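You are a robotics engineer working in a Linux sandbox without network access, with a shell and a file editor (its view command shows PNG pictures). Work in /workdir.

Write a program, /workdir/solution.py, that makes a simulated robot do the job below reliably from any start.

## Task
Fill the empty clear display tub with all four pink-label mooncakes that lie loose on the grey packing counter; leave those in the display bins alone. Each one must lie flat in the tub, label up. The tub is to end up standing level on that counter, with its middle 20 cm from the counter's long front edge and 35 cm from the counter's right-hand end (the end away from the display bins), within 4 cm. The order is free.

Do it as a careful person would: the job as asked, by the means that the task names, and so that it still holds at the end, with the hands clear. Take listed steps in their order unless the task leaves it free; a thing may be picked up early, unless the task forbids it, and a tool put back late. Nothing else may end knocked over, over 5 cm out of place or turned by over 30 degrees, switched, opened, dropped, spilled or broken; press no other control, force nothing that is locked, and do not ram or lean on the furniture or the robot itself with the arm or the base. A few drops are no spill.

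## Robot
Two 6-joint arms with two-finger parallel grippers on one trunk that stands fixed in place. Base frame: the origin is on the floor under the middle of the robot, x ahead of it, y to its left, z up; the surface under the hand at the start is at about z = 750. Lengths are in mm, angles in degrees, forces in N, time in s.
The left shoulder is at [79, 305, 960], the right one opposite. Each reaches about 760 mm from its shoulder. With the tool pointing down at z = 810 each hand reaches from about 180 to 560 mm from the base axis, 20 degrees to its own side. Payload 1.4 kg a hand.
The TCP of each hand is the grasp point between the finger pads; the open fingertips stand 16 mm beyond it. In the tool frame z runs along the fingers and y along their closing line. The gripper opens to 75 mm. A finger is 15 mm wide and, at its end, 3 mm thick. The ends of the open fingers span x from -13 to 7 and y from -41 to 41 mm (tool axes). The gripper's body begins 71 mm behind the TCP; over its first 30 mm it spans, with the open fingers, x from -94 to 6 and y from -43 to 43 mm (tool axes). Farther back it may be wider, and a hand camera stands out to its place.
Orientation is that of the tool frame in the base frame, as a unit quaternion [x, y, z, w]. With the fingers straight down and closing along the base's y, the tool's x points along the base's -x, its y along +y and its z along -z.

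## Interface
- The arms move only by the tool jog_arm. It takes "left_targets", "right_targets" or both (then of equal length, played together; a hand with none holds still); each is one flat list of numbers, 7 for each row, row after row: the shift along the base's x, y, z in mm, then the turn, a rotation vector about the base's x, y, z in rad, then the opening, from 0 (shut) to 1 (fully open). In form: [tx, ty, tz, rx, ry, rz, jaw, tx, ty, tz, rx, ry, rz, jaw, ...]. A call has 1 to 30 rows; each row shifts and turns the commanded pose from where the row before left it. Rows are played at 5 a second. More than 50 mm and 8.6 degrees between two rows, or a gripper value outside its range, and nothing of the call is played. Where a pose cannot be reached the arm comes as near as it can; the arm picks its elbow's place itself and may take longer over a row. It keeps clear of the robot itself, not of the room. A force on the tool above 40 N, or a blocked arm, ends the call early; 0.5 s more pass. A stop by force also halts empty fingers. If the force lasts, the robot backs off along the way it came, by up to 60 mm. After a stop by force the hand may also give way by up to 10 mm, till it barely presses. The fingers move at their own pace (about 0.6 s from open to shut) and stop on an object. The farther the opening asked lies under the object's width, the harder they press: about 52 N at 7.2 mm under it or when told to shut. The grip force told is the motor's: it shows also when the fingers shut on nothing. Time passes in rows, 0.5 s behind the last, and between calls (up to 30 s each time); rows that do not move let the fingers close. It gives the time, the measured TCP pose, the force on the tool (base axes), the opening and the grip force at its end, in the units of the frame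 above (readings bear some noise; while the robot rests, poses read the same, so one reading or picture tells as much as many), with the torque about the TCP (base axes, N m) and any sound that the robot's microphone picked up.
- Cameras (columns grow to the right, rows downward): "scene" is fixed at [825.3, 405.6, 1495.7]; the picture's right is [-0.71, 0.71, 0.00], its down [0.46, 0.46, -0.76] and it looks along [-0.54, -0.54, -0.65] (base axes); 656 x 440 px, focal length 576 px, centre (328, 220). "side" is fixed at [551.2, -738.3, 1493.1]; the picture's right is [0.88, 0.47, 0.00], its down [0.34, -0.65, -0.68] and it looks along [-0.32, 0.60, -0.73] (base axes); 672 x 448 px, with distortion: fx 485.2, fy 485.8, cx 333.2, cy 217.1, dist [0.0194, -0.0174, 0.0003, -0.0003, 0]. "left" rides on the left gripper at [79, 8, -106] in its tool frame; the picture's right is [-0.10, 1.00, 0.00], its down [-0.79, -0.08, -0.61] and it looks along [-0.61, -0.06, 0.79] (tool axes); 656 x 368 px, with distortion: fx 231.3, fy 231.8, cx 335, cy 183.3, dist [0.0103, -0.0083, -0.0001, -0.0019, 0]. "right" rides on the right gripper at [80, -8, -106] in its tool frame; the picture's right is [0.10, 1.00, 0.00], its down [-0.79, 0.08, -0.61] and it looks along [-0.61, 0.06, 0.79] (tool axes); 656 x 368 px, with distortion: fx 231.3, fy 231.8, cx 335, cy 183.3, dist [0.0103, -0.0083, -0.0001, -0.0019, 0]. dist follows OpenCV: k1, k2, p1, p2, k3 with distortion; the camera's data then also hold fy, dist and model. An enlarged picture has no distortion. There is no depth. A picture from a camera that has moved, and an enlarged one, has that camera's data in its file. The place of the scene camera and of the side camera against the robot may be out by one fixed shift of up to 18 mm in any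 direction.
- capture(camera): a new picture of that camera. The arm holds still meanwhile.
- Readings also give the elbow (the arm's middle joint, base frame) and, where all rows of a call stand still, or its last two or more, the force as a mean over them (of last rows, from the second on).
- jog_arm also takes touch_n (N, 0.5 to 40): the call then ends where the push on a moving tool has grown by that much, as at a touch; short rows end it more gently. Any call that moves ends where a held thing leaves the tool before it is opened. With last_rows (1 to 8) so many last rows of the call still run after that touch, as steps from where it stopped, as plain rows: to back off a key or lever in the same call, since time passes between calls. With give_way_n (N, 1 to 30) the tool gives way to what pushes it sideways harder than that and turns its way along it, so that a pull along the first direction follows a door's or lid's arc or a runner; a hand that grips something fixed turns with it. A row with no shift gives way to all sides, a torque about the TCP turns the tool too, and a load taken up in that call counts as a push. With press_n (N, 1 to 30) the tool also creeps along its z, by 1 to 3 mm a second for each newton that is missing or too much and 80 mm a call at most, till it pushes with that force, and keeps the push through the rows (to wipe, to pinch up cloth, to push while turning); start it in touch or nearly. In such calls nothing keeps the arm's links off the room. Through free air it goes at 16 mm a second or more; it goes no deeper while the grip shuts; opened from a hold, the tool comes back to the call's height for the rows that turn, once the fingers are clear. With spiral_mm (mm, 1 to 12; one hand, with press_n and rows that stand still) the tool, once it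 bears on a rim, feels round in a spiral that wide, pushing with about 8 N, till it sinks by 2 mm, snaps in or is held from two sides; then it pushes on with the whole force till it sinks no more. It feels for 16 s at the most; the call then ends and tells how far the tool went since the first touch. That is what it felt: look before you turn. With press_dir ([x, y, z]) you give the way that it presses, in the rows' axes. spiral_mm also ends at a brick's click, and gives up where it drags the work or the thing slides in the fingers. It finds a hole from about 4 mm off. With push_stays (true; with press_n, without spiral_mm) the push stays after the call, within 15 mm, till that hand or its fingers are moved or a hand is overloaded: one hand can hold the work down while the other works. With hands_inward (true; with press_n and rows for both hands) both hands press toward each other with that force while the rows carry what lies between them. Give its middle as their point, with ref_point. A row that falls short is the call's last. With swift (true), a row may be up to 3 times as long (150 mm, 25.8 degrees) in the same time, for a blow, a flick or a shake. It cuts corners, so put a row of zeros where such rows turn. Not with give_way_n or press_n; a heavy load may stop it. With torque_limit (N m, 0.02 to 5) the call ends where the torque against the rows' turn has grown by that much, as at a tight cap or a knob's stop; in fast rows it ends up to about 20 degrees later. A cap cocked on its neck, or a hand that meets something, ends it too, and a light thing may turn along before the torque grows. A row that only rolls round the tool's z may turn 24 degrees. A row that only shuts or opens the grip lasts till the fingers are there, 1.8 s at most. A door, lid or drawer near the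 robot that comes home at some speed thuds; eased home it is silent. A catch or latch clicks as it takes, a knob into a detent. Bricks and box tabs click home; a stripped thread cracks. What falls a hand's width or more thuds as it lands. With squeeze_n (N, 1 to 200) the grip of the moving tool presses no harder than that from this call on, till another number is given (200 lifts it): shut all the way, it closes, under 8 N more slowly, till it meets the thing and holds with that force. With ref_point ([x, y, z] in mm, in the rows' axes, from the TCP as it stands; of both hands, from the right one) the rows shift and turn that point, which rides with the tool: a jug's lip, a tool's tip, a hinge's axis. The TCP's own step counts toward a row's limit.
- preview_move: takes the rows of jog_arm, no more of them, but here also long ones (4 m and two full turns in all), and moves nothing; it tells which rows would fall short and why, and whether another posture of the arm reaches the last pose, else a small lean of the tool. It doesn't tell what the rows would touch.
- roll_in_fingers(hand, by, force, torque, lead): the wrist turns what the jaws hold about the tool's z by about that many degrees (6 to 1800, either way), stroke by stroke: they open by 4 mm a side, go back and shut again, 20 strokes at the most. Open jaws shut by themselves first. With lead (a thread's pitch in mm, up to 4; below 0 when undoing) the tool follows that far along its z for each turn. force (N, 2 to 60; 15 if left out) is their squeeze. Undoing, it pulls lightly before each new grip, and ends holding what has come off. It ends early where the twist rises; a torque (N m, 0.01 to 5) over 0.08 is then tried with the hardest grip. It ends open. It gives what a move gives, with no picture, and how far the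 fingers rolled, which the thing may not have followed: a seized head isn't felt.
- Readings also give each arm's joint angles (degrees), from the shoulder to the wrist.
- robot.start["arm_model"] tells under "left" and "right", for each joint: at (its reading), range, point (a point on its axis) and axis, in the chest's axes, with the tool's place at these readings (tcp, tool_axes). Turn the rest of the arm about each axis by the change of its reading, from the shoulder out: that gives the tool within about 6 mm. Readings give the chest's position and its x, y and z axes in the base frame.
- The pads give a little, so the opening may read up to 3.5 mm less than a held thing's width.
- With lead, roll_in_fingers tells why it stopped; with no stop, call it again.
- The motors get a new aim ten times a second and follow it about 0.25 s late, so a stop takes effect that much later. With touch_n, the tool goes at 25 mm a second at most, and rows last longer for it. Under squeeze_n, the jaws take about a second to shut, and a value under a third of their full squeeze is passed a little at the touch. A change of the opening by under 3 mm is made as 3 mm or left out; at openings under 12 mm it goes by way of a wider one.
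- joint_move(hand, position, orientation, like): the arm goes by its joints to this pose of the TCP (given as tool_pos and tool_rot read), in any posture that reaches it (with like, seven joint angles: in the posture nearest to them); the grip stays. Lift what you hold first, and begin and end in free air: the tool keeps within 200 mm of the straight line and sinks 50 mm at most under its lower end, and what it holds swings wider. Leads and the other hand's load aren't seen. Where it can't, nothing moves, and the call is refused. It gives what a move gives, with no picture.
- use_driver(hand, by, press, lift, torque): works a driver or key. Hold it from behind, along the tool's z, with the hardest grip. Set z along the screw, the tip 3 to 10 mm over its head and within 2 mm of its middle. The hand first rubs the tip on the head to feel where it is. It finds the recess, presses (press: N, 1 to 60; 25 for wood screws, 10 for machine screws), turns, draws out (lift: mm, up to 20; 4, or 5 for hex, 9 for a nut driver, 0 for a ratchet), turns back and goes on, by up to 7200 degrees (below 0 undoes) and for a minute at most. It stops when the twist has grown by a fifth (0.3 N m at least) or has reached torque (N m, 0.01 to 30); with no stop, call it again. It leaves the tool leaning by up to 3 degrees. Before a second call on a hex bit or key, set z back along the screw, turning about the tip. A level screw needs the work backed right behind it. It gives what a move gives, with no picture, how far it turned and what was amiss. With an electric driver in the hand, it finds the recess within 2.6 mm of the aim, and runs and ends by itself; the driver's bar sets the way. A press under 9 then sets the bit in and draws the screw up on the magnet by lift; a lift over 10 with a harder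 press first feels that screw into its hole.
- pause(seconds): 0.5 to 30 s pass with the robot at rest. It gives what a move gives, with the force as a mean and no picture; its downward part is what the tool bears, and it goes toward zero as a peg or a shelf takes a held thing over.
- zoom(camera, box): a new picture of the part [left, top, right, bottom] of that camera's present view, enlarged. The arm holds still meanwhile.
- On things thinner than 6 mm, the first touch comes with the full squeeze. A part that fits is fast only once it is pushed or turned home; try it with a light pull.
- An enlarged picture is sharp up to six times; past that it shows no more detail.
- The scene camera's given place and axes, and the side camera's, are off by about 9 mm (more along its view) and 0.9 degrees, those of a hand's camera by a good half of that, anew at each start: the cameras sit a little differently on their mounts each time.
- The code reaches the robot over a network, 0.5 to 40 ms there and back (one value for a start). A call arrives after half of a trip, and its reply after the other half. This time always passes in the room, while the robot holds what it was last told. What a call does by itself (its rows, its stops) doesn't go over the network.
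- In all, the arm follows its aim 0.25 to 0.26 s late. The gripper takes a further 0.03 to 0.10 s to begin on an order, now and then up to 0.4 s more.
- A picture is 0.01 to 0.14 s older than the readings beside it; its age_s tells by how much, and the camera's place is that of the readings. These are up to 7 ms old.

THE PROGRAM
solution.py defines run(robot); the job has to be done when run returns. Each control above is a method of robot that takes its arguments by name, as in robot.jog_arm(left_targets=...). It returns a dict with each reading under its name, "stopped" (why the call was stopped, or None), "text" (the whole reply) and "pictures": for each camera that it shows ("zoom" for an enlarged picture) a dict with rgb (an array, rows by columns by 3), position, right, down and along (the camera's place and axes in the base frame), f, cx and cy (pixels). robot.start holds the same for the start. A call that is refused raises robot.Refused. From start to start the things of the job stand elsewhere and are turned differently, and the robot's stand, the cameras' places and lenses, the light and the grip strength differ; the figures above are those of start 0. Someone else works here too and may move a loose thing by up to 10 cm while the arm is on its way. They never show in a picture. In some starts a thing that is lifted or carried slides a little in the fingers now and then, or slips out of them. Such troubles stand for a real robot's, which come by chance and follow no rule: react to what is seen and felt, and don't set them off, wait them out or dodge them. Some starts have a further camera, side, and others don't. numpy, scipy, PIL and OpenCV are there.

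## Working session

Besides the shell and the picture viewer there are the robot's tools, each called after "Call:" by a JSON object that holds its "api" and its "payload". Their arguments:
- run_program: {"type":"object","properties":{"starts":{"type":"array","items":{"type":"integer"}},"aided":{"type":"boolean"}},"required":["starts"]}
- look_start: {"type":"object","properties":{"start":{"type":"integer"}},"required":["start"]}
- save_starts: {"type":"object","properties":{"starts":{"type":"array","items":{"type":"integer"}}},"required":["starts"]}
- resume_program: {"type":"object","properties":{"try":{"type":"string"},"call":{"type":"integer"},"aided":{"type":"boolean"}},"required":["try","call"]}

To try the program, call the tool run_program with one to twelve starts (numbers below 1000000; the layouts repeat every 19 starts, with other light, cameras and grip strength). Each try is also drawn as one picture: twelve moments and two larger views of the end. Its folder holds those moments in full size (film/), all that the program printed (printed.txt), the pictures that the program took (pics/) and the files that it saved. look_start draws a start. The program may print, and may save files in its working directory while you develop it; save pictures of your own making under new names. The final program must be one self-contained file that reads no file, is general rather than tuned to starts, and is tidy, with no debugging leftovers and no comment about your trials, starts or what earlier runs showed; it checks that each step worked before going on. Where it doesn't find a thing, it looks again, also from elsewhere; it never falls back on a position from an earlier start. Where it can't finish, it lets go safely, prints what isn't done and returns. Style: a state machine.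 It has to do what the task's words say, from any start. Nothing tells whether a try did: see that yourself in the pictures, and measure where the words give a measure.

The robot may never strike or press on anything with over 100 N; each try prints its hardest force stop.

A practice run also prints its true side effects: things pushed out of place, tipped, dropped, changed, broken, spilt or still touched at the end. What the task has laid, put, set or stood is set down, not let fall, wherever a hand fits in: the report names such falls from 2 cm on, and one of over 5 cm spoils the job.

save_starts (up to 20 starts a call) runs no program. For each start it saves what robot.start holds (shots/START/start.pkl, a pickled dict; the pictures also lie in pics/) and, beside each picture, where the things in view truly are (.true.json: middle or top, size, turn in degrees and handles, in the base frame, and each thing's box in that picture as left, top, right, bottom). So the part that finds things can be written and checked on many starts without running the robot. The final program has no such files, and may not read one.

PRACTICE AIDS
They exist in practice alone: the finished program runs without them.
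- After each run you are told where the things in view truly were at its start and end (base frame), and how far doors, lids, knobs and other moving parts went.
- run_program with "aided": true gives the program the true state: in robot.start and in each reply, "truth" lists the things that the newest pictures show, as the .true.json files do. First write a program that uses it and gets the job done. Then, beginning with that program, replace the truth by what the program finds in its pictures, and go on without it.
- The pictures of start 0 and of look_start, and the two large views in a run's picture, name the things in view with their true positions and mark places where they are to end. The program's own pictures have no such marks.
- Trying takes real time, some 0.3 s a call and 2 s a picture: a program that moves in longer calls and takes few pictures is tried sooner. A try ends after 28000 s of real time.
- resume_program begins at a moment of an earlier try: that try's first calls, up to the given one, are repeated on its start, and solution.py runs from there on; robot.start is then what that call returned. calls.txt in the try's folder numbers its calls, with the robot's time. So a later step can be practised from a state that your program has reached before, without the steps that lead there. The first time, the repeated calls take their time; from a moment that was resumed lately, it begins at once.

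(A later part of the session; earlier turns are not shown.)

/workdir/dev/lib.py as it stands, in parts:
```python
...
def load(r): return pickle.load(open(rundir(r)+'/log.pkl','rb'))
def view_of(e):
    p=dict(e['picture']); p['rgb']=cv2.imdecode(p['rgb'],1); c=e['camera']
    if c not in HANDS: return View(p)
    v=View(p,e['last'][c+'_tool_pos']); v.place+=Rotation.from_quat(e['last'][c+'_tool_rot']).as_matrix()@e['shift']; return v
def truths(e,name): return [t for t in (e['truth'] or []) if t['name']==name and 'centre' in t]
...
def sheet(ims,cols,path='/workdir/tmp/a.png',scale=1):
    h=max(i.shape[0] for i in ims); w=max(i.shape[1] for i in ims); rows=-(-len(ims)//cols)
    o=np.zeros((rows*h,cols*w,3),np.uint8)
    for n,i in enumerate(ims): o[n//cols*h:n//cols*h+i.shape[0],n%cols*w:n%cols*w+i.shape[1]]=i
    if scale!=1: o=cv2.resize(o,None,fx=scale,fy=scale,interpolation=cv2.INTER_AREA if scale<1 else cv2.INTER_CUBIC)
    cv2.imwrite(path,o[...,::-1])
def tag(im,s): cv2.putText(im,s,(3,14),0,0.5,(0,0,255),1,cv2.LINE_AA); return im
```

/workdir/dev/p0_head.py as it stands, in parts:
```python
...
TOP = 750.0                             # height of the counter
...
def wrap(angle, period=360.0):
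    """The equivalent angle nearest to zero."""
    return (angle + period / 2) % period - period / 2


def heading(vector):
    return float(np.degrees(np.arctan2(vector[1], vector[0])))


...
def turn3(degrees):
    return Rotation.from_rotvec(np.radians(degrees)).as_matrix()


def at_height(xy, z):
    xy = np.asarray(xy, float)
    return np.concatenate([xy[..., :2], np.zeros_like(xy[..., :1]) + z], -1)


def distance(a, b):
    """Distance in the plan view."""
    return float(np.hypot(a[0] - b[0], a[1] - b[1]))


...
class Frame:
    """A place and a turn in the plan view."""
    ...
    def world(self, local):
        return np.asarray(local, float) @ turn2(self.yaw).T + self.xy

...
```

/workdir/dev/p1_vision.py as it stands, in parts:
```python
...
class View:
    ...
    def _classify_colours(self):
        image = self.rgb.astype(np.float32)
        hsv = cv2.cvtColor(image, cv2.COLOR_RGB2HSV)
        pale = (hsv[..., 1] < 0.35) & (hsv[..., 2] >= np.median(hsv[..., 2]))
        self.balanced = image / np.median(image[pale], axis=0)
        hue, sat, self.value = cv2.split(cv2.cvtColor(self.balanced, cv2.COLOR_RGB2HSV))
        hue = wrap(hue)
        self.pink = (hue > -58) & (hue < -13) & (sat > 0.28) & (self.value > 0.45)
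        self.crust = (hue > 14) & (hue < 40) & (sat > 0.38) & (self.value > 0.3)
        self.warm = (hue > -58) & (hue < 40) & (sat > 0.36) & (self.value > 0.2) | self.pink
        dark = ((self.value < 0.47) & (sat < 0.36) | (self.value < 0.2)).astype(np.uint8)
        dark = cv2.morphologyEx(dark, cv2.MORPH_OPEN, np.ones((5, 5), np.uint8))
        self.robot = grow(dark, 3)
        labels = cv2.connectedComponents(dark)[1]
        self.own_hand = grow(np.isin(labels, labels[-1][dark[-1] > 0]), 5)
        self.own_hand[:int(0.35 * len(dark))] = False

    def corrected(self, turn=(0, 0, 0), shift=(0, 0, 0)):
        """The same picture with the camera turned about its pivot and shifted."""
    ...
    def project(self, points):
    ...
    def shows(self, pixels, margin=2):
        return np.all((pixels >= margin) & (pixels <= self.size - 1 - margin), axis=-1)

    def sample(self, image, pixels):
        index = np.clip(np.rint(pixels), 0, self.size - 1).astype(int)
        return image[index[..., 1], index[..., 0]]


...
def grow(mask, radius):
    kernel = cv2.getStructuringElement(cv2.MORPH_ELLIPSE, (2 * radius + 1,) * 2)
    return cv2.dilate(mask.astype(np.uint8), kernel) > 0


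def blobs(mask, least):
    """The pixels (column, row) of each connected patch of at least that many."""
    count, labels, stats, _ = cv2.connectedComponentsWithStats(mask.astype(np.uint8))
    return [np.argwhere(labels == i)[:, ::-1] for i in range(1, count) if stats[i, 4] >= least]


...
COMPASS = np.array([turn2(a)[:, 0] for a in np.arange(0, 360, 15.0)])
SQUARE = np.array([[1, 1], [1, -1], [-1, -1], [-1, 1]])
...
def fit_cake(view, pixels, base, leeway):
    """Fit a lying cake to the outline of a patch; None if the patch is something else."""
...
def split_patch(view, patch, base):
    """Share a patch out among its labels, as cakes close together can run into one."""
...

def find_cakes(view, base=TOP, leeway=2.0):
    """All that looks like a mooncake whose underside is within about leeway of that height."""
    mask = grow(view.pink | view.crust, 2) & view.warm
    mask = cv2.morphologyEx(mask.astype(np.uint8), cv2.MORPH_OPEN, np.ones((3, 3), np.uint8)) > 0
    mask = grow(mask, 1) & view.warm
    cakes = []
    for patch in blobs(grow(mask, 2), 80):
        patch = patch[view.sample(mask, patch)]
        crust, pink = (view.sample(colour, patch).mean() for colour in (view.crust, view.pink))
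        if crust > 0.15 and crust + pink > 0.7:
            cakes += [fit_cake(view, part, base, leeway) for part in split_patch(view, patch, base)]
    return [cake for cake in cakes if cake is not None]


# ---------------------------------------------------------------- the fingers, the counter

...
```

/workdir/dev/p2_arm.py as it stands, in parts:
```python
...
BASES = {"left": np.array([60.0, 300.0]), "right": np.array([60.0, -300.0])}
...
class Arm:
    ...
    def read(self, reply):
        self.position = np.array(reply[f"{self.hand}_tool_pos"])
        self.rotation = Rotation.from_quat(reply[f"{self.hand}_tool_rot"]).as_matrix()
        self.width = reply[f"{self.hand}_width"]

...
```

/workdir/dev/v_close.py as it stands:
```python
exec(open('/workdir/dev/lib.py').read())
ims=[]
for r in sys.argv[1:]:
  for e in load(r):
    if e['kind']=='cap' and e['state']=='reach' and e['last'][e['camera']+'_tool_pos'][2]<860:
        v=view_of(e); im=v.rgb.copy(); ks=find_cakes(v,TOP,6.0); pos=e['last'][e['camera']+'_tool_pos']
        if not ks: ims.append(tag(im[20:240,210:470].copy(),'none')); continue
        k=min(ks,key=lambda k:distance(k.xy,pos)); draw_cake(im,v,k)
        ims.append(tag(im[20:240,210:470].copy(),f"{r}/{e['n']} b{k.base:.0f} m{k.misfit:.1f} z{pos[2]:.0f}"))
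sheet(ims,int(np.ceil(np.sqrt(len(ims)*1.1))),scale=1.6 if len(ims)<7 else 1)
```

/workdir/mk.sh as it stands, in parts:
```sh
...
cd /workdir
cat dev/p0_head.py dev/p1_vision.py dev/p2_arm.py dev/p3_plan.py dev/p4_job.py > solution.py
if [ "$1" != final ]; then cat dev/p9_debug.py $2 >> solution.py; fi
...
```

```bash
cd /workdir && sed -i "s|^def rundir(r): .*|def rundir(r): r=str(r).split(':'); return glob.glob(f'/workdir/runs/{int(r[0]):03d}_start'+(r[1] if len(r)>1 else '*'))[0]|" dev/lib.py && grep -vE "^      |choose|recover|survey" runs/010_start5/printed.txt | cut -c1-170 | sed 's/the force on the tool changed.*as t[a-z]*//' | head -60; echo; grep -E "grip|reach|STOP|set_down" runs/010_start4/printed.txt | sed 's/the force on the tool changed.*as t[a-z]*//'| cut -c1-150 | head -24; python3 dev/v_close.py 10:1 10:2 10:5
```

```text
[4 6s] prepare [array([-2.6,  1. ,  2.7]), array([-2.9,  5.4,  5.7])]
[12 18s] inspect [268.6 143. ] y175 b750.2 l1.08 m0.6 err[ 2.6 -8. ] pick 5/25 clutter 0 nearest 339
reach: the cake does not show where it was
[27 41s] inspect [269.2 143.3] y177 b750.1 l1.08 m0.6 err[ 3.2 -7.7] pick 5/25 clutter 0 nearest 341
reach: the cake does not show where it was
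[41 63s] inspect [269.2 143.3] y176 b750.1 l1.09 m0.6 err[ 3.2 -7.7] pick 5/25 clutter 0 nearest 290
reach: the cake does not show where it was
[55 84s] inspect [269.3 142.7] y175 b750.0 l1.08 m0.7 err[ 3.3 -8.3] pick 5/25 clutter 0 nearest 338
reach: the cake does not show where it was
[70 107s] inspect [269.1 143.5] y175 b750.2 l1.08 m0.5 err[ 3.1 -7.5] pick 5/25 clutter 0 nearest 342
reach: the right arm does not get to [288. 150. 794.]
[89 133s] inspect [269.5 143.4] y176 b750.1 l1.07 m0.6 err[ 3.5 -7.6] pick 5/25 clutter 0 nearest 345
reach: the cake does not show where it was
[103 154s] inspect [269.4 143.3] y176 b750.2 l1.10 m0.6 err[ 3.4 -7.7] pick 5/25 clutter 0 nearest 335
reach: the cake does not show where it was
[117 176s] inspect [269.  143.2] y175 b750.2 l1.10 m0.6 err[ 3.  -7.8] pick 5/25 clutter 0 nearest 335
[125 185s] reach [271.8 148.5] y176 b751.6 l1.14 m1.5 err[ 5.8 -2.5] pick 5/25
grip: the hand is held up on its way down
[137 203s] inspect [269.1 143.3] y175 b750.0 l1.08 m0.6 err[ 3.1 -7.7] pick 35/30 clutter 0 nearest 335
[145 210s] reach [271.6 149. ] y174 b750.3 l1.08 m0.6 err[ 5.6 -2. ] pick 35/30
grip: the hand is held up on its way down
[157 228s] inspect [269.3 143.8] y175 b750.2 l1.07 m0.6 err[ 3.3 -7.2] pick 145/30 clutter 0 nearest 335
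[164 237s] reach [264.5 150.7] y175 b749.7 l1.08 m0.7 err[-1.5 -0.3] pick 145/30
[168 244s] grip off [-1.3  4.8  2.2] z 770.9 w 58.6
[173 259s] carry slot [ 483.3 -168.8] -43/30 w 36.3 tub [ 413.6 -132.8] 10.4
[174 259s] aim slot [ 474.3 -169.2] -43/30 w 36.3 tub [ 404.6 -133.3] 10.5
[183 274s] set_down [ 463.5 -174.6] y-9 b752.0 l0.98 m1.1 err[-0.5 -4.6] off slot [-10.8  -5.4]
[185 276s] inspect [ 319.8 -367. ] y169 b750.0 l1.02 m0.3 err[-9.2 -3. ] pick -34/0 clutter 0 nearest 285
[194 283s] reach [ 326.6 -361.4] y170 b748.8 l1.03 m0.4 err[-2.4  2.6] pick -34/0
[197 289s] grip off [-0.1  0.5 -2.3] z 765.5 w 61.4
[200 297s] carry slot [ 352.4 -191.8] 60/0 w 58.0 tub [ 404.6 -133.3] 10.5
[201 297s] aim slot [ 359.2 -189. ] 60/0 w 58.0 tub [ 412.2 -131.1] 9.8
[208 309s] set_down [ 357.5 -191.4] y-106 b754.5 l1.06 m0.2 err[-2.5 -7.4] off slot [-1.8 -2.4]
[211 316s] inspect [477.5 212.3] y59 b750.2 l1.05 m0.5 err[ 11.5 -11.7] pick 48/10 clutter 0 nearest 165
[222 327s] reach [471.5 221. ] y65 b749.6 l0.95 m0.8 err[ 5.5 -3. ] pick 58/10
[225 333s] grip off [4.6 0.  1.7] z 770.3 w 55.2
[229 343s] carry slot [342.9 -94.3] -44/10 w 54.9 tub [ 412.2 -131.1] 9.8
[230 343s] aim slot [ 336.3 -108.1] -44/10 w 54.9 tub [ 407.3 -141.4] 12.6
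   STOP 232 stopped in row 4 (left hand):  [332.5,
   STOP 233 stopped in row 3 (left hand):  [332.5,
set_down: the hand is held up on its way down
[248 378s] inspect [479.2 208.7] y57 b750.3 l1.14 m0.6 err[ 12.2 -11.3] pick 48/15 clutter 0 nearest 165
[258 388s] reach [471.8 216.5] y64 b749.9 l0.97 m0.9 err[ 4.8 -3.5] pick 58/15
grip: the cake is not in the fingers
[274 416s] search_cakes tub [ 413.5 -132.4] 10.5 true [ 410. -129.  787.] counter [ 231.2 -645.7] -0.8
[277 422s] inspect [592.  226.4] y108 b750.1 l1.11 m0.5 err[ 13.  -10.6] pick -38/20 clutter 75 nearest 130
[286 430s] reach [583.  236.7] y109 b755.2 l1.14 m0.7 err[ 4.  -0.3] pick -48/20
   STOP 289 stopped in row 1 (left hand):  [579.4,
[290 437s] grip off [ 0.9 -3.3  4.7] z 778.9 w 58.6
[293 444s] carry slot [343.8 -96.5] -84/20 w 55.2 tub [ 413.5 -132.4] 10.5
[294 444s] aim slot [ 335.8 -108. ] -84/20 w 55.2 tub [ 406.6 -141.8] 12.3
[303 459s] set_down [ 340. -115.] y85 b758.5 l1.18 m0.8 err[ -5. -27.] off slot [ 4.2 -6.9]
inspect: the cake does not show where it was
[313 476s] search_cakes tub [ 413.  -131.5] 10.5 true [ 410. -129.  787.] counter [ 231.2 -645.7] -0.8
inspect: the cake does not show where it was
[330 503s] search_cakes tub [ 413.5 -132.1] 10.5 true [ 410. -129.  787.] counter [ 231.2 -645.7] -0.8
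[332 505s] inspect [494.9 202. ] y108 b749.7 l0.51 m2.5 err[ 19.9 -13. ] pick -63/25 clutter 0 nearest 164
reach: the cake does not show where it was
[342 522s] search_cakes tub [ 413.3 -131.8] 10.5 true [ 410. -129.  787.] counter [ 231.2 -645.7] -0.8
inspect: the cake does not show where it was

[22 28s] reach [416.5 304.7] y133 b742.2 l1.06 m1.3 err[-0.5 -2.3] pick -49/25
[25 34s] grip off [-0.9 -0.5  0.8] z 762.0 w 55.1
[36 53s] set_down [424.9 -28.9] y77 b754.2 l1.03 m0.5 err[-4.1 18.1] off slot [-7.8  7.9]
[48 68s] reach [563.3 207.5] y108 b745.2 l0.91 m1.4 err[-2.7  4.5] pick -51/30
[51 74s] grip off [1.1 0.3 0. ] z 764.2 w 57.5
   STOP 58 stopped in row 5 (left hand):  [421.8, -127.4, 835.1] [-3.0, 3.4, -1.0]
[64 96s] set_down [ 416.5 -126.9] y70 b752.0 l1.00 m0.4 err[-0.5 19.1] off slot [-6.6  5.1]
[73 110s] reach [ 351.1 -295.5] y-13 b746.4 l0.96 m0.6 err[ 1.1 -2.5] pick -10/15
[76 116s] grip off [ 2.6 -1.3  1.5] z 766.9 w 55.4
[87 137s] set_down [ 541.7 -144.8] y55 b753.0 l1.01 m0.4 err[4.7 0.2] off slot [-0.3 -4. ]
[98 148s] reach [301.5 299.5] y-88 b758.4 l1.23 m1.8 err[-1.5  9.5] pick 88/45
   STOP 100 stopped in row 2 (right hand):  [303.3, 294.1, 789.3] [-0.9, -1.6, 0.0]
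   STOP 101 stopped in row 2 (right hand):  [304.0, 294.7, 791.8] [1.0, 3.4, 0.6]
grip: the hand is held up on its way down
[119 179s] reach [305.8 300.7] y-84 b755.2 l1.38 m1.2 err[ 2.8 10.7] pick 58/45
[123 186s] grip off [-2.2  2.1  1.3] z 775.5 w 52.9
   STOP 126 stopped in row 6 (right hand): the held thing left the tool; the commanded pose is now the measured one [286.7, 257.3, 911.9] [2.3, 6.6, 0
[140 215s] reach [322.1 191.7] y-128 b756.2 l1.13 m1.1 err[0.1 3.7] pick 52/25
[143 221s] grip off [ 1.1  0.  -1.8] z 773.4 w 54.9
[155 241s] set_down [556.8 -47.8] y-120 b755.2 l1.15 m0.7 err[3.8 2.2] off slot [ 4.1 -0.6]
```

View /workdir/tmp/a.png

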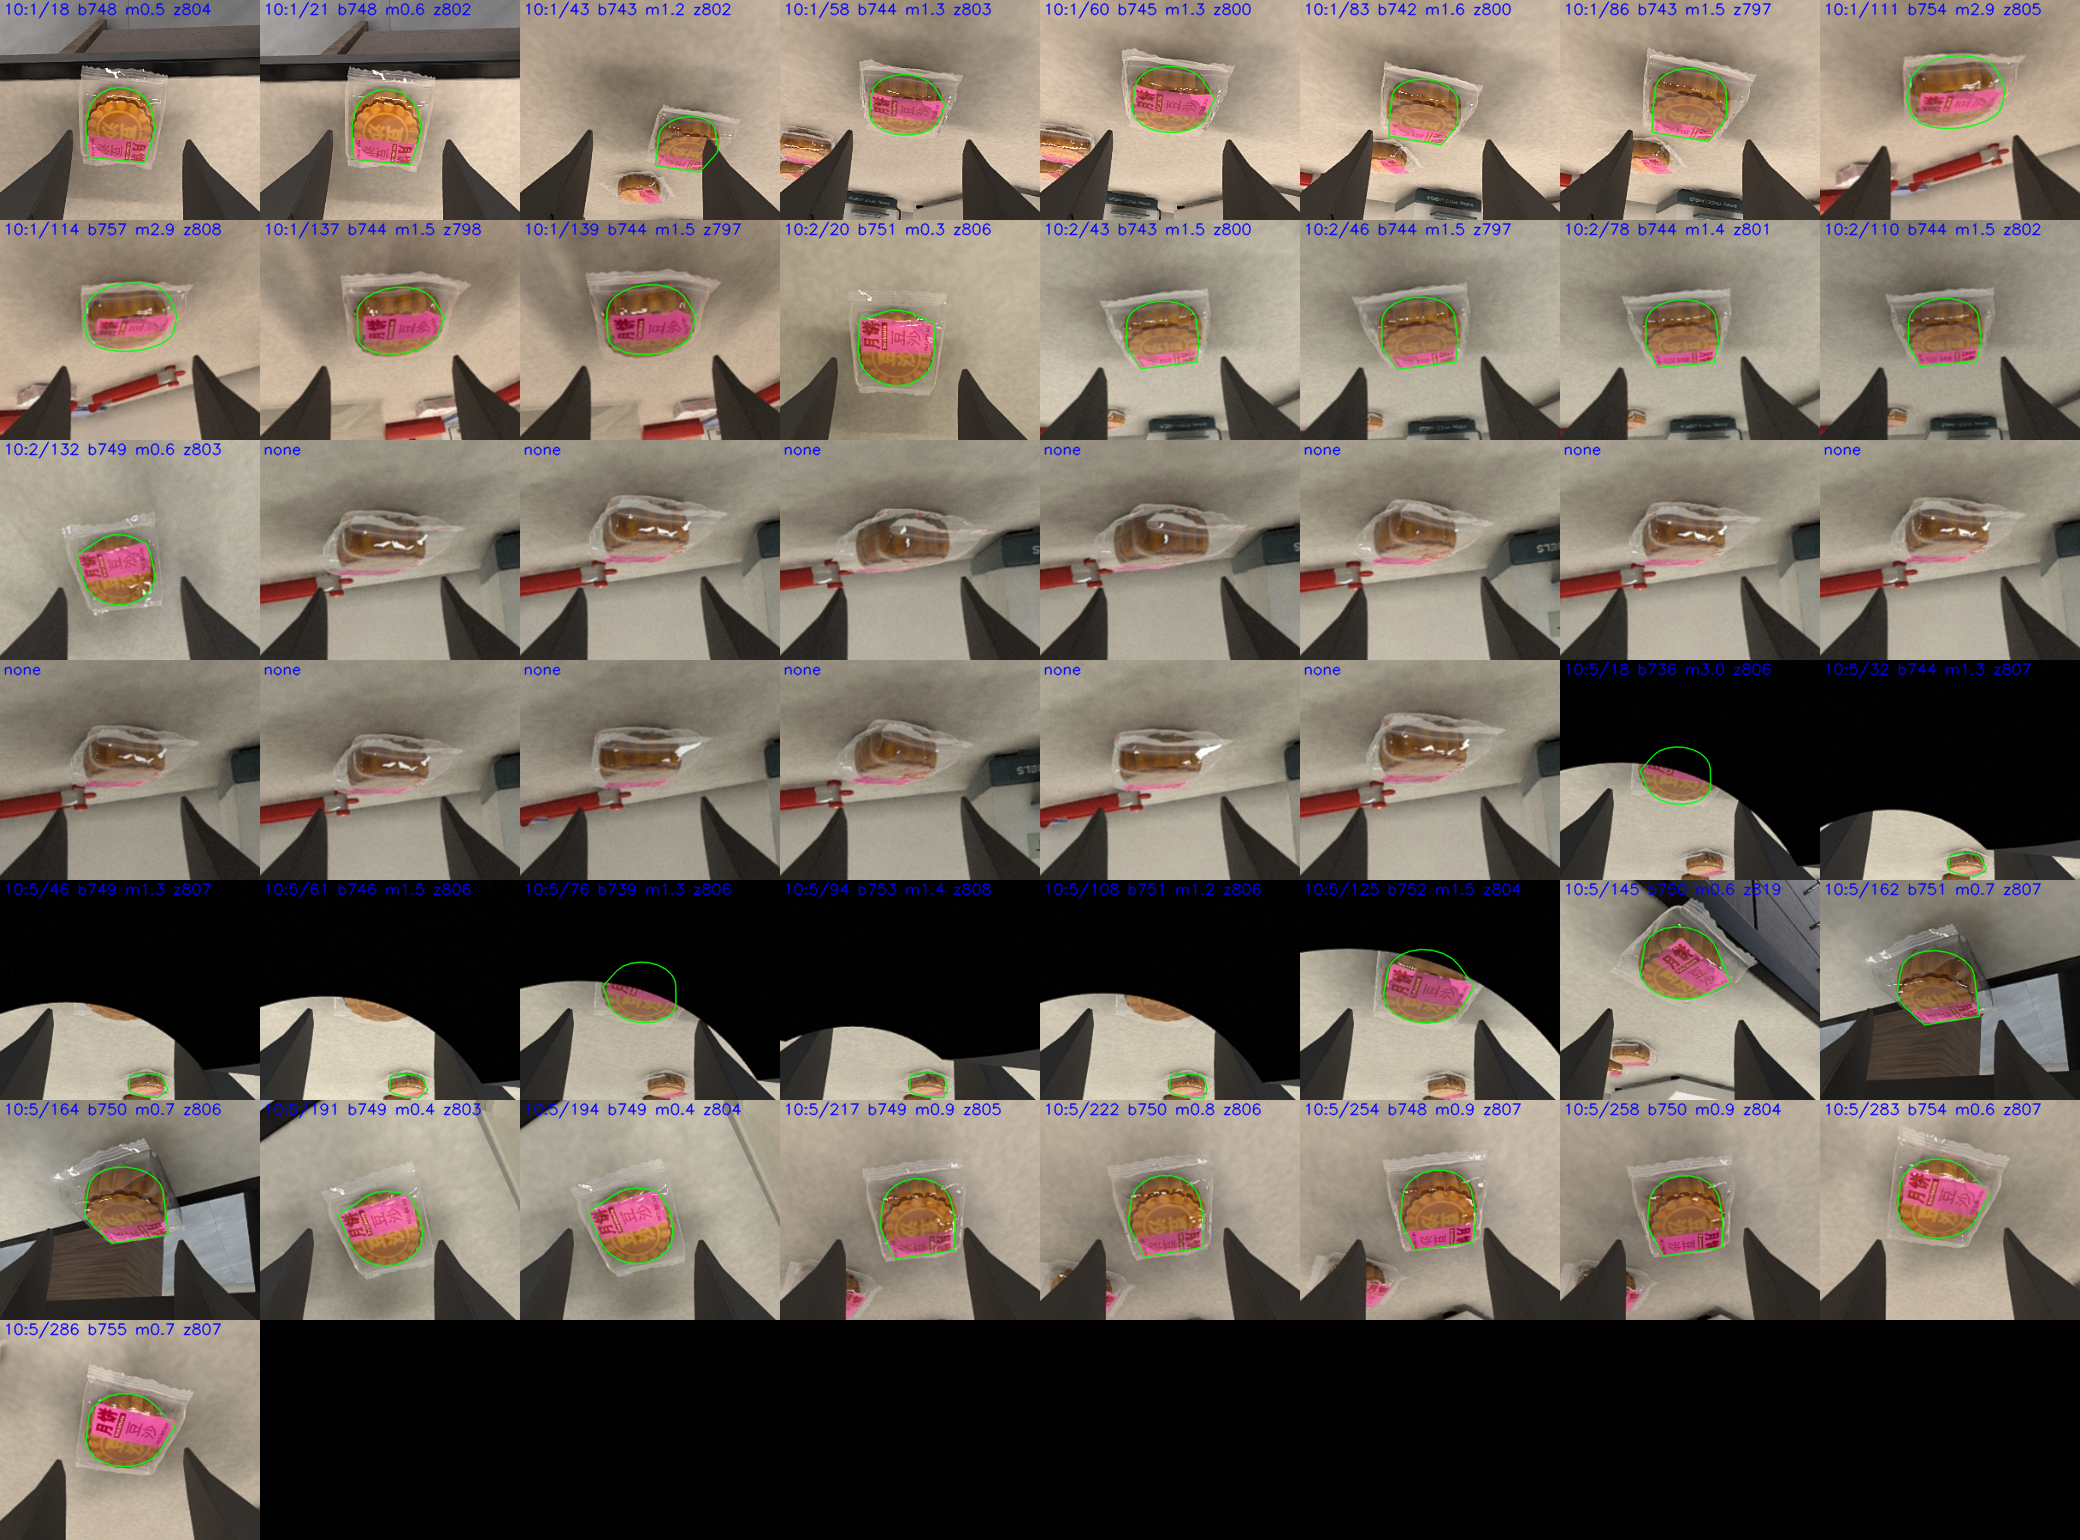

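```bash
cd /workdir && cat dev/truecam.py | head -50; python3 - <<'E'
exec(open('/workdir/dev/lib.py').read())
L=load('10:1')
e=[e for e in L if e['n']==111][0]
for t in e['truth']: print(str(t)[:330])
print(e['picture'].keys())
E
```

```text
import pickle,json,numpy as np,cv2,itertools
from scipy.spatial.transform import Rotation as Rot
from scipy.optimize import least_squares
np.set_printoptions(precision=1,suppress=True,linewidth=200)
def camof(p):
    return np.array(p['position'],float),np.array([p['right'],p['down'],p['along']],float)
def proj(p,C,M,P):
    v=(np.asarray(P,float)-C)@M.T; x=v[...,0]/v[...,2]; y=v[...,1]/v[...,2]
    if 'dist' in p:
        k1,k2,p1,p2,k3=p['dist']; r=x*x+y*y; g=1+k1*r+k2*r*r
        x,y=x*g+2*p1*x*y+p2*(r+2*x*x),y*g+p1*(r+2*y*y)+2*p2*x*y
    return np.stack([x*p['f']+p['cx'],y*p.get('fy',p['f'])+p['cy']],-1)
def corners(t):
    R=Rot.from_euler('z',t['yaw'],degrees=True).as_matrix()
    return np.array(list(itertools.product([-.5,.5],repeat=3)))*t['size']@R.T+t['centre']
def truecam(p,things):
    C0,M0=camof(p); H,W=p['rgb'].shape[:2]
    ts=[t for t in things if 'box' in t and 'centre' in t and 'size' in t and t['name'] in('mooncake','clear display tub','red-label pastry') and t['box'][0]>2 and t['box'][1]>2 and t['box'][2]<W-2 and t['box'][3]<H-2]
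    def res(x):
        C=C0+x[:3];M=M0@Rot.from_rotvec(np.radians(x[3:])).as_matrix().T
        r=[]
        for t in ts:
            u=proj(p,C,M,corners(t)); r+=list(np.r_[u.min(0),u.max(0)]-t['box'])
        return np.r_[r,x[:3]/30,x[3:]/10]
    s=least_squares(res,np.zeros(6),loss='soft_l1')
    x=s.x
    return C0+x[:3],M0@Rot.from_rotvec(np.radians(x[3:])).as_matrix().T,x,s.fun[:-6].reshape(-1,4)
if __name__=='__main__':
  for s in range(19):
    d=pickle.load(open(f'shots/{s}/start.pkl','rb'))
    o=''
    for c in('scene','right','left'):
        th=json.load(open(f'shots/{s}/pics/000_{c}.true.json'))['things']
        C,M,x,r=truecam(d['pictures'][c],th)
        o+=f' {c} {x} n{len(r)} {np.sqrt((r**2).mean()) if len(r) else 0:.1f} |'
    print(s,o)
{'name': 'mooncake', 'centre': [472.0, -286.0, 766.0], 'corners': [[513.0, -316.0, 769.0], [486.0, -238.0, 767.0], [432.0, -257.0, 767.0], [459.0, -335.0, 767.0]], 'top_z': 778.0}
{'name': 'clear display tub', 'top': [431.0, -238.0, 754.0], 'size': [300.0, 254.0], 'yaw': -12.0}
{'name': 'mooncake', 'centre': [499.0, -200.0, 767.0], 'corners': [[547.0, -185.0, 767.0], [501.0, -150.0, 766.0], [452.0, -215.0, 767.0], [496.0, -249.0, 769.0]], 'top_z': 780.0}
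{'name': 'mooncake', 'centre': [365.0, -270.0, 766.0], 'corners': [[414.0, -265.0, 769.0], [377.0, -221.0, 769.0], [315.0, -275.0, 768.0], [351.0, -317.0, 768.0]], 'top_z': 778.0}
{'name': 'mooncake', 'centre': [653.0, 25.0, 762.0], 'size': [84.0, 61.0, 25.0], 'yaw': 128.0, 'tilt': 0, 'foot_top_z': [750.0, 775.0]}
{'name': 'clear display tub', 'centre': [431.0, -238.0, 787.0], 'size': [310.0, 265.0, 75.0], 'yaw': -12.0, 'tilt': 0, 'foot_top_z': [750.0, 825.0]}
{'name': 'packing counter', 'top': [630.0, 85.0, 750.0], 'size': [1550.0, 760.0], 'yaw': -90.0}
{'name': 'green print button', 'centre': [817.0, 137.0, 859.0], 'handles': [[817.0, 137.0, 862.0]], 'moves': 'slides', 'axis': [0.0, 0.0, -1.0], 'now': -0.0, 'shut_open': [0.0, 3.0]}
{'name': 'red-label pastry', 'centre': [720.0, -209.0, 762.0], 'size': [68.0, 68.0, 24.0], 'yaw': -90.0, 'tilt': 0, 'foot_top_z': [750.0, 774.0]}
{'name': 'printer power switch', 'centre': [818.0, 228.0, 862.0], 'handles': [[829.0, 228.0, 863.0]], 'moves': 'turns', 'axis': [0.0, 1.0, 0.0], 'pivot': [817.0, 228.0, 859.0], 'now': 10.0, 'shut_open': [-10.0, 10.0]}
{'name': 'label printer', 'centre': [869.0, 180.0, 802.0], 'size': [140.0, 212.0, 105.0], 'yaw': -90.0, 'tilt': 0, 'foot_top_z': [750.0, 855.0]}
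{'name': 'tongs', 'centre': [850.0, -175.0, 765.0], 'size': [269.0, 45.0, 30.0], 'yaw': -87.0, 'tilt': 0, 'foot_top_z': [750.0, 780.0], 'handles': [[834.0, -144.0, 765.0]]}
{'name': 'printer cover', 'centre': [916.0, 180.0, 862.0], 'handles': [[851.0, 180.0, 865.0]], 'moves': 'turns', 'axis': [0.0, 1.0, 0.0], 'pivot': [975.0, 180.0, 857.0], 'now': -0.0, 'shut_open': [0.0, 105.0]}
{'name': 'shop scale tare button', 'centre': [577.0, 415.0, 814.0], 'handles': [[576.0, 415.0, 816.0]], 'moves': 'slides', 'axis': [0.51, 0.0, -0.86], 'now': -0.0, 'shut_open': [0.0, 2.0]}
dict_keys(['position', 'right', 'down', 'along', 'f', 'cx', 'cy', 'fy', 'dist', 'model', 'age_s', 'rgb'])
```

```bash
cd /workdir && cat > tmp/v1.py <<'E'
exec(open('/workdir/dev/lib.py').read())
ims=[]
sel=[('10:1',60),('10:1',114),('10:2',78),('10:6',142),('10:4',119)]
L2=load('10:2'); n2=[e['n'] for e in L2 if e['kind']=='cap' and e['state']=='reach' and e['n']>150 and e['last']['left_tool_pos'][2]<860][0]
for r,n in sel+[('10:2',n2)]:
    e=[e for e in load(r) if e['n']==n][0]; v=view_of(e)
    b=v.balanced; br=(b[...,0]-b[...,2])/(b.sum(2)+0.05)
    crop=(slice(55,185),slice(260,410))
    a=v.rgb[crop]; m=np.dstack([v.pink,v.crust,v.warm])[crop].astype(np.uint8)*255
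    g=np.clip(br[crop]*700+30,0,255).astype(np.uint8)
    ims.append(np.vstack([a,m,np.dstack([g]*3)]))
sheet(ims,6,scale=1.7)
E
python3 tmp/v1.py
```

```text
(no output)
```

View /workdir/tmp/a.png

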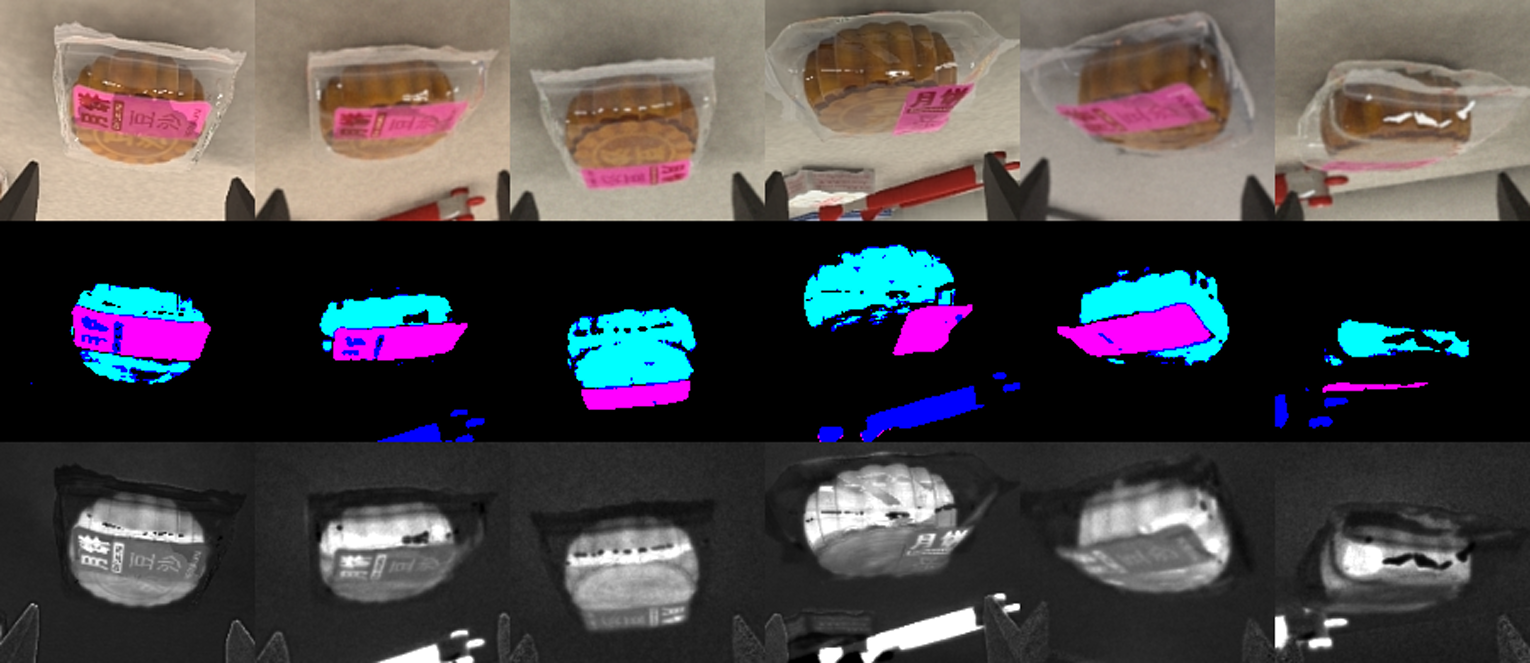

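```bash
cd /workdir && python3 - <<'E'
s=open('dev/p1_vision.py').read()
s=s.replace('''        self.warm = (hue > -58)''','''        self.veiled = ((hue > -58) & (hue < -13) | (hue > 10) & (hue < 48)) & (sat > 0.2) & (self.value > 0.2)
        self.warm = (hue > -58)''')
a=s.index('def find_cakes'); b=s.index('# ---------------------------------------------------------------- the fingers')
s=s[:a]+'''def cake_patches(view):
    """Patches of crust and label colour, with the paler parts that the wrapper veils."""
    vivid = cv2.morphologyEx(view.warm.astype(np.uint8), cv2.MORPH_OPEN, np.ones((3, 3), np.uint8)) > 0
    vivid &= view.pink | view.crust
    mask = cv2.morphologyEx((view.veiled | view.warm & grow(vivid, 2)).astype(np.uint8),
                            cv2.MORPH_OPEN, np.ones((3, 3), np.uint8)) > 0
    mask &= grow(vivid, 20 if view.on_hand else 2)
    for patch in blobs(grow(mask, 2), 80):
        patch = patch[view.sample(mask, patch)]
        crust, pink, warm = (view.sample(colour, patch).mean() for colour in (view.crust, view.pink, view.warm))
        if crust > 0.12 and crust + pink > 0.7 * warm:
            yield patch


def find_cakes(view, base=TOP, leeway=2.0):
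    """All that looks like a mooncake whose underside is within about leeway of that height."""
    cakes = [fit_cake(view, part, base, leeway)
             for patch in cake_patches(view) for part in split_patch(view, patch, base)]
    return [cake for cake in cakes if cake is not None]


'''+s[b:]
open('dev/p1_vision.py','w').write(s)
E
cat > dev/c_shape.py <<'E'
exec(open('/workdir/dev/lib.py').read())
seqs=[]
for r in sys.argv[1:]:
    cur=None
    for e in load(r):
        if e['kind']!='cap': continue
        if e['state']=='inspect': cur=[]; seqs.append(cur); continue
        if e['state']!='reach': continue
        h=e['camera']; pos=np.array(e['last'][h+'_tool_pos']); v=view_of(e)
        t=min(truths(e,'mooncake') or [None],key=lambda t:distance(t['centre'],pos) if t else 0)
        if t is None or 'yaw' not in t or distance(t['centre'],pos)>70 or v.robot[:100].mean()>0.3: continue
        c=v.project(np.array(t['centre']))
        P=[p for p in cake_patches(v)]
        if not P: continue
        p=min(P,key=lambda p:np.linalg.norm(p.mean(0)-c))
        if np.linalg.norm(p.mean(0)-c)>45: continue
        reach=p@COMPASS.T; tips=p[reach.argmax(0)]; free=v.shows(tips)&~v.sample(v.robot,tips)
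        R=Rotation.from_quat(e['last'][h+'_tool_rot']).as_matrix()
        for a in('balanced','value','pink','crust','warm','veiled','robot','own_hand'): setattr(v,a,None)
        cur.append(dict(v=v,ext=reach.max(0),free=free,t=t,R=R,r=r,n=e['n'],pos=pos,p=p,h=h))
S=[];seen={}
for q in seqs:
    q=[o for o in q if np.degrees(Rotation.from_matrix(o['R']@q[-1]['R'].T).magnitude())<4]
    if len(q)>=2 and q[0]['pos'][2]>880 and q[-1]['pos'][2]<860:
        k=(q[0]['r'],tuple(q[0]['t']['centre'])); seen[k]=seen.get(k,0)+1
        if seen[k]<=2: S.append(q)
pickle.dump(S,open('tmp/seqs.pkl','wb')); print(len(S),sum(map(len,S)))
E
cat > dev/c_shape2.py <<'E'
exec(open('/workdir/dev/lib.py').read())
from scipy.sparse import lil_matrix
S=pickle.load(open('tmp/seqs.pkl','rb'))
def outline(sh,xy,yaw):
    r0,z0,r1,z1,r2,z2,lx,ly,lz,ls=sh[:10]
    P=[at_height(xy+r*COMPASS,TOP+z) for r,z in((r0,z0),(r1,z1),(r2,z2))]
    P.append(at_height(Frame(xy,yaw).world(SQUARE*[lx,ly]+[ls,0]),TOP+lz))
    return np.concatenate(P)
sh0=np.array([22,2,25,11,23,20,10.5,22.5,24,15,0.6]); sd=np.array([3,3,3,2,3,3,2,2,3,2,1.])
def res_seq(sh,x,q):
    o=[]
    for ob in q:
        v=ob['v'].corrected(x[:3],x[3:6]); t=ob['t']
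        u=v.project(outline(sh,np.array(t['centre'][:2]),t['yaw']))
        sc=v.focal[0]/np.linalg.norm(v.place-t['centre'])
        o.append((((u@COMPASS.T).max(0)-ob['ext']-sh[10])/(0.5+0.4*sc))[ob['free']])
    return np.r_[np.concatenate(o),x[:3]/3,x[3:6]/6]
def res(X): return np.concatenate([res_seq(X[:11],X[11+6*i:17+6*i],q) for i,q in enumerate(S)]+[(X[:11]-sh0)/sd])
X=np.r_[sh0,np.zeros(6*len(S))]
J=lil_matrix((len(res(X)),len(X))); J[:,:11]=1; k=0
for i,q in enumerate(S):
    n=len(res_seq(sh0,np.zeros(6),q)); J[k:k+n,11+6*i:17+6*i]=1; k+=n
for i,q in enumerate(S): X[11+6*i:17+6*i]=least_squares(lambda x:res_seq(sh0,x,q),np.zeros(6),loss='soft_l1').x
f=least_squares(res,X,jac_sparsity=J,loss='soft_l1',max_nfev=60); X=f.x
np.set_printoptions(precision=2); print(X[:11]); np.set_printoptions(precision=1)
for i,q in enumerate(S):
    x=X[11+6*i:17+6*i]; R=q[-1]['R']; yaw=wrap(heading(R[:,1])-90); tilt=np.degrees(np.arccos(-R[2,2])); rad=heading(q[-1]['pos'][:2]-BASES[q[0]['h']])
    F=turn3((0,0,rad))
    print(q[0]['r'],q[-1]['n'],q[0]['h'][0],f"r{distance(q[-1]['pos'],BASES[q[0]['h']]):.0f} sw{yaw-rad:.0f} t{tilt:.0f}",'rot',x[:3]@F,'sh',x[3:]@F,f"rms {np.sqrt(np.mean(res_seq(X[:11],x,q)**2)):.2f}")
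E
python3 dev/c_shape.py 9 10:1 10:2 10:3 10:4 10:5 10:6 && python3 dev/c_shape2.py
```

```text
18 46
[25.84  3.39 26.74 10.62 24.65 18.1  10.51 22.27 19.91 14.77 -0.49]
9 18 r r276 sw10 t0 rot [-1.3 -0.7 -1.7] sh [ 0.5  0.4 -2.7] rms 0.44
9 43 l r467 sw-0 t25 rot [ 1.3 -3.6 -1.6] sh [-0.7 -7.   6.7] rms 0.44
9 68 r r479 sw-59 t30 rot [-2.1 -1.9 -0.2] sh [-0.5  3.5 -3.6] rms 0.66
10:1 21 r r335 sw41 t0 rot [-3.9 -1.6 -0.6] sh [ 2.4 -2.8  0.2] rms 0.72
10:1 43 r r530 sw-20 t21 rot [-4.6 -1.9 -1.4] sh [-2.3 10.   2.5] rms 0.61
10:1 60 r r523 sw-30 t30 rot [-4.1 -1.5 -0.4] sh [1.3 9.1 1. ] rms 0.55
10:1 114 l r631 sw-11 t40 rot [ 4.  -2.  -3.1] sh [ 0.5 -2.4  0. ] rms 0.81
10:2 20 r r364 sw20 t0 rot [-1.8  0.6 -1.2] sh [ 0.8  3.2 -2. ] rms 0.39
10:2 46 l r429 sw30 t30 rot [ 2.1 -0.8 -1.7] sh [-2.4 -2.5  1.5] rms 0.44
10:2 132 l r301 sw81 t5 rot [ 0.  -0.8 -0.7] sh [-0.8  0.8  0.3] rms 0.49
10:3 22 l r328 sw-1 t15 rot [ 2.3 -0.8 -3.1] sh [1.6 1.4 0.4] rms 0.44
10:3 47 l r508 sw-1 t30 rot [ 3.  -0.6  0.1] sh [-0.5 -1.8  1.4] rms 1.05
10:4 22 l r355 sw-50 t25 rot [-0.3 -3.6  2.3] sh [-2.1  2.5  4.8] rms 0.63
10:4 73 r r286 sw-10 t15 rot [ 1.2  1.1 -2.4] sh [-0.7  1.7  1.2] rms 0.43
10:4 119 r r647 sw-10 t45 rot [ 1.2  1.7 -1.4] sh [ -5.2  -2.4 -10. ] rms 0.73
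10:5 194 r r271 sw-21 t1 rot [ 2.3 -1.7  1.4] sh [ 1.1 -3.2 -0.9] rms 0.38
10:6 44 r r399 sw41 t0 rot [-1.9  0.7 -0.1] sh [-1.   3.1 -0.8] rms 0.44
10:6 65 l r670 sw10 t50 rot [ 3.   4.3 -1.9] sh [ -2.1   7.2 -11.8] rms 0.96
```

```bash
cd /workdir && cat > dev/v_calls.py <<'E'
exec(open('/workdir/dev/lib.py').read())
r,a,b=sys.argv[1],int(sys.argv[2]),int(sys.argv[3]); ims=[]
for e in load(r):
    if a<=e['n']<=b:
        if e['kind']=='jog':
            h=e['hand'];d=e['reply'];rows=np.array(e['args'][h+'_targets']).reshape(-1,7)
            print(e['n'],e['state'][:7],h[0],len(rows),'d',rows[:,:3].sum(0),'j%.1f'%rows[-1,6],'->',np.array(d[h+'_tool_pos']),'F',np.array(d[h+'_contact_force']),'w',d[h+'_width'],d[h+'_gripper_force'],(d['stopped'] or '')[:16],(d['stopped'] or '')[30:52],' '.join(l for l in d['text'].split('\n') if 'sound' in l or 'heard' in l))
        else:
            print(e['n'],e['state'][:7],'cap',e['camera'],[(t['centre'],t.get('top_z')) for t in truths(e,'mooncake') if distance(t['centre'],e['last'].get(e['camera']+'_tool_pos',t['centre']))<130] if len(sys.argv)>4 else '')
            ims.append(tag(view_of(e).rgb.copy(),f"{e['n']} {e['state']}"))
if ims: sheet(ims[:12],3 if len(ims)>4 else 2,scale=0.7 if len(ims)>4 else 1)
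E
python3 dev/v_calls.py 10:5 229 242 | cut -c1-170; python3 dev/v_calls.py 10:5 254 274 t | cut -c1-190
```

```text
229 carry l 27 d [-138.1 -277.9    6.7] j0.0 -> [317.6 -53.8 917. ] F [-0.2  2.2  0.7] w 54.9 3.5   
230 aim cap left 
231 set_dow l 6 d [ 15.8 -51.4 -59. ] j0.0 -> [ 332.7 -106.7  858.6] F [-4.6  7.8 -0.8] w 54.9 3.5   
232 set_dow l 12 d [  0.7   1.5 -84.6] j0.0 -> [ 332.5 -105.   850.8] F [-1.9  2.2 -0.7] w 54.9 2.6 stopped in row 4 the force on the tool  
233 set_dow l 11 d [  0.9  -0.2 -76.8] j0.0 -> [ 332.5 -105.1  850.4] F [-4.2  5.6 -1.3] w 54.9 2.6 stopped in row 3 the force on the tool  
234 recover l 4 d [-25.1  37.3  54.6] j0.0 -> [307.5 -68.7 897. ] F [ 6.  -9.3  0.6] w 54.9 3.2   
235 recover l 28 d [144.6 289.8   8. ] j0.0 -> [449.6 217.8 913.9] F [-6.2  1.1 -2.2] w 54.9 2.8   
236 recover l 7 d [  19.8   -0.2 -109.3] j0.0 -> [472.7 219.4 807.4] F [-1.6 -1.4  1.1] w 54.9 3.4   
237 recover l 5 d [ -3.3  -1.8 -36.8] j0.0 -> [470.  218.1 771.3] F [-2.1  0.2  1.7] w 54.9 3.0   
238 recover l 7 d [0. 0. 0.] j1.0 -> [469.7 218.  771.4] F [-1.3 -0.2  2.3] w 75.0 0.0   
239 recover l 3 d [ 0.   0.  37.6] j1.0 -> [463.4 219.1 795.6] F [-0.6 -0.9 -2.5] w 75.0 0.0   
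240 recover l 6 d [-11.2   2.4 109.4] j1.0 -> [453.8 220.  904.5] F [-0.4  0.6 -2.6] w 75.0 0.0   
241 survey l 16 d [-238.8  260.    95.5] j1.0 -> [ 219.   480.  1004.3] F [ 0.3 -2.4 -2.2] w 75.0 0.0   
242 survey cap scene 
254 reach cap left [([467.0, 220.0, 762.0], 774.0), ([579.0, 237.0, 762.0], None)]
255 reach l 1 d [-8.   5.8 -4.1] j1.0 -> [464.7 210.2 793.4] F [ 4.3 -1.4 -1.2] w 75.0 0.1   
256 reach l 1 d [4.1 0.7 9.7] j1.0 -> [466.1 211.7 799.4] F [-2.3  0.7 -2.2] w 75.0 0.1   
257 reach l 1 d [ 2.7 -0.8  3.7] j1.0 -> [470.4 210.7 804.4] F [-1.   0.  -1.5] w 75.0 0.1   
258 reach cap left [([467.0, 220.0, 762.0], 774.0), ([579.0, 237.0, 762.0], None)]
259 grip l 5 d [ -1.1   2.  -35.5] j1.0 -> [475.5 210.7 784. ] F [-2.9 -0.2  2.3] w 75.0 0.2   
260 grip l 3 d [ -6.2   2.  -15.1] j1.0 -> [467.3 214.3 771.2] F [-1.2 -0.3  6.8] w 74.7 0.0   
261 grip l 7 d [0. 0. 0.] j0.0 -> [476.6 211.3 769.6] F [-2.5  0.8  3.2] w 22.0 4.7   
262 recover l 7 d [0. 0. 0.] j1.0 -> [456.9 222.5 772.3] F [-2.6  0.7  8.2] w 74.7 0.0   
263 recover l 3 d [ 0.   0.  36.7] j1.0 -> [461.4 219.6 788.6] F [ 0.5 -0.5 -2.4] w 75.0 0.0   
264 recover l 2 d [-4.5  2.9 20.4] j1.0 -> [461.8 219.7 811.4] F [ 4.3 -0.6 -2.4] w 75.0 0.0   
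265 recover l 5 d [-9.2  3.6 93.6] j1.0 -> [450.8 223.5 902.2] F [ 2.5 -1.7 -2.4] w 75.0 0.1   
266 survey l 16 d [-235.8  256.5   97.8] j1.0 -> [ 217.1  478.1 1006.2] F [ 0.4 -3.  -2.6] w 75.0 0.0   
267 survey cap scene [([464.0, -170.0, 767.0], 778.0), ([475.0, 215.0, 780.0], 810.0), ([360.0, -184.0, 766.0], 778.0), ([579.0, 237.0, 762.0], None)]
268 survey cap side [([464.0, -170.0, 767.0], 778.0), ([475.0, 215.0, 780.0], 810.0), ([360.0, -184.0, 766.0], 778.0), ([579.0, 237.0, 762.0], None)]
269 survey r 11 d [ 95.6 293.7 -11.9] j1.0 -> [ 297.4 -186.4  991.7] F [-2.3 -2.5 -1.2] w 75.0 0.1   
270 survey cap right [([360.0, -184.0, 766.0], 778.0)]
271 search_ r 15 d [  41.3 -283.9   -8. ] j1.0 -> [ 340.2 -468.5  985.3] F [ 2.8 -0.8  0.9] w 75.0 0.0   
272 search_ cap right []
273 search_ r 11 d [-14.6 205.4  -1.6] j1.0 -> [ 325.  -264.8  981.6] F [ 0.5 -1.  -0.5] w 75.0 0.1   
274 search_ cap right [([360.0, -184.0, 766.0], 778.0)]
```

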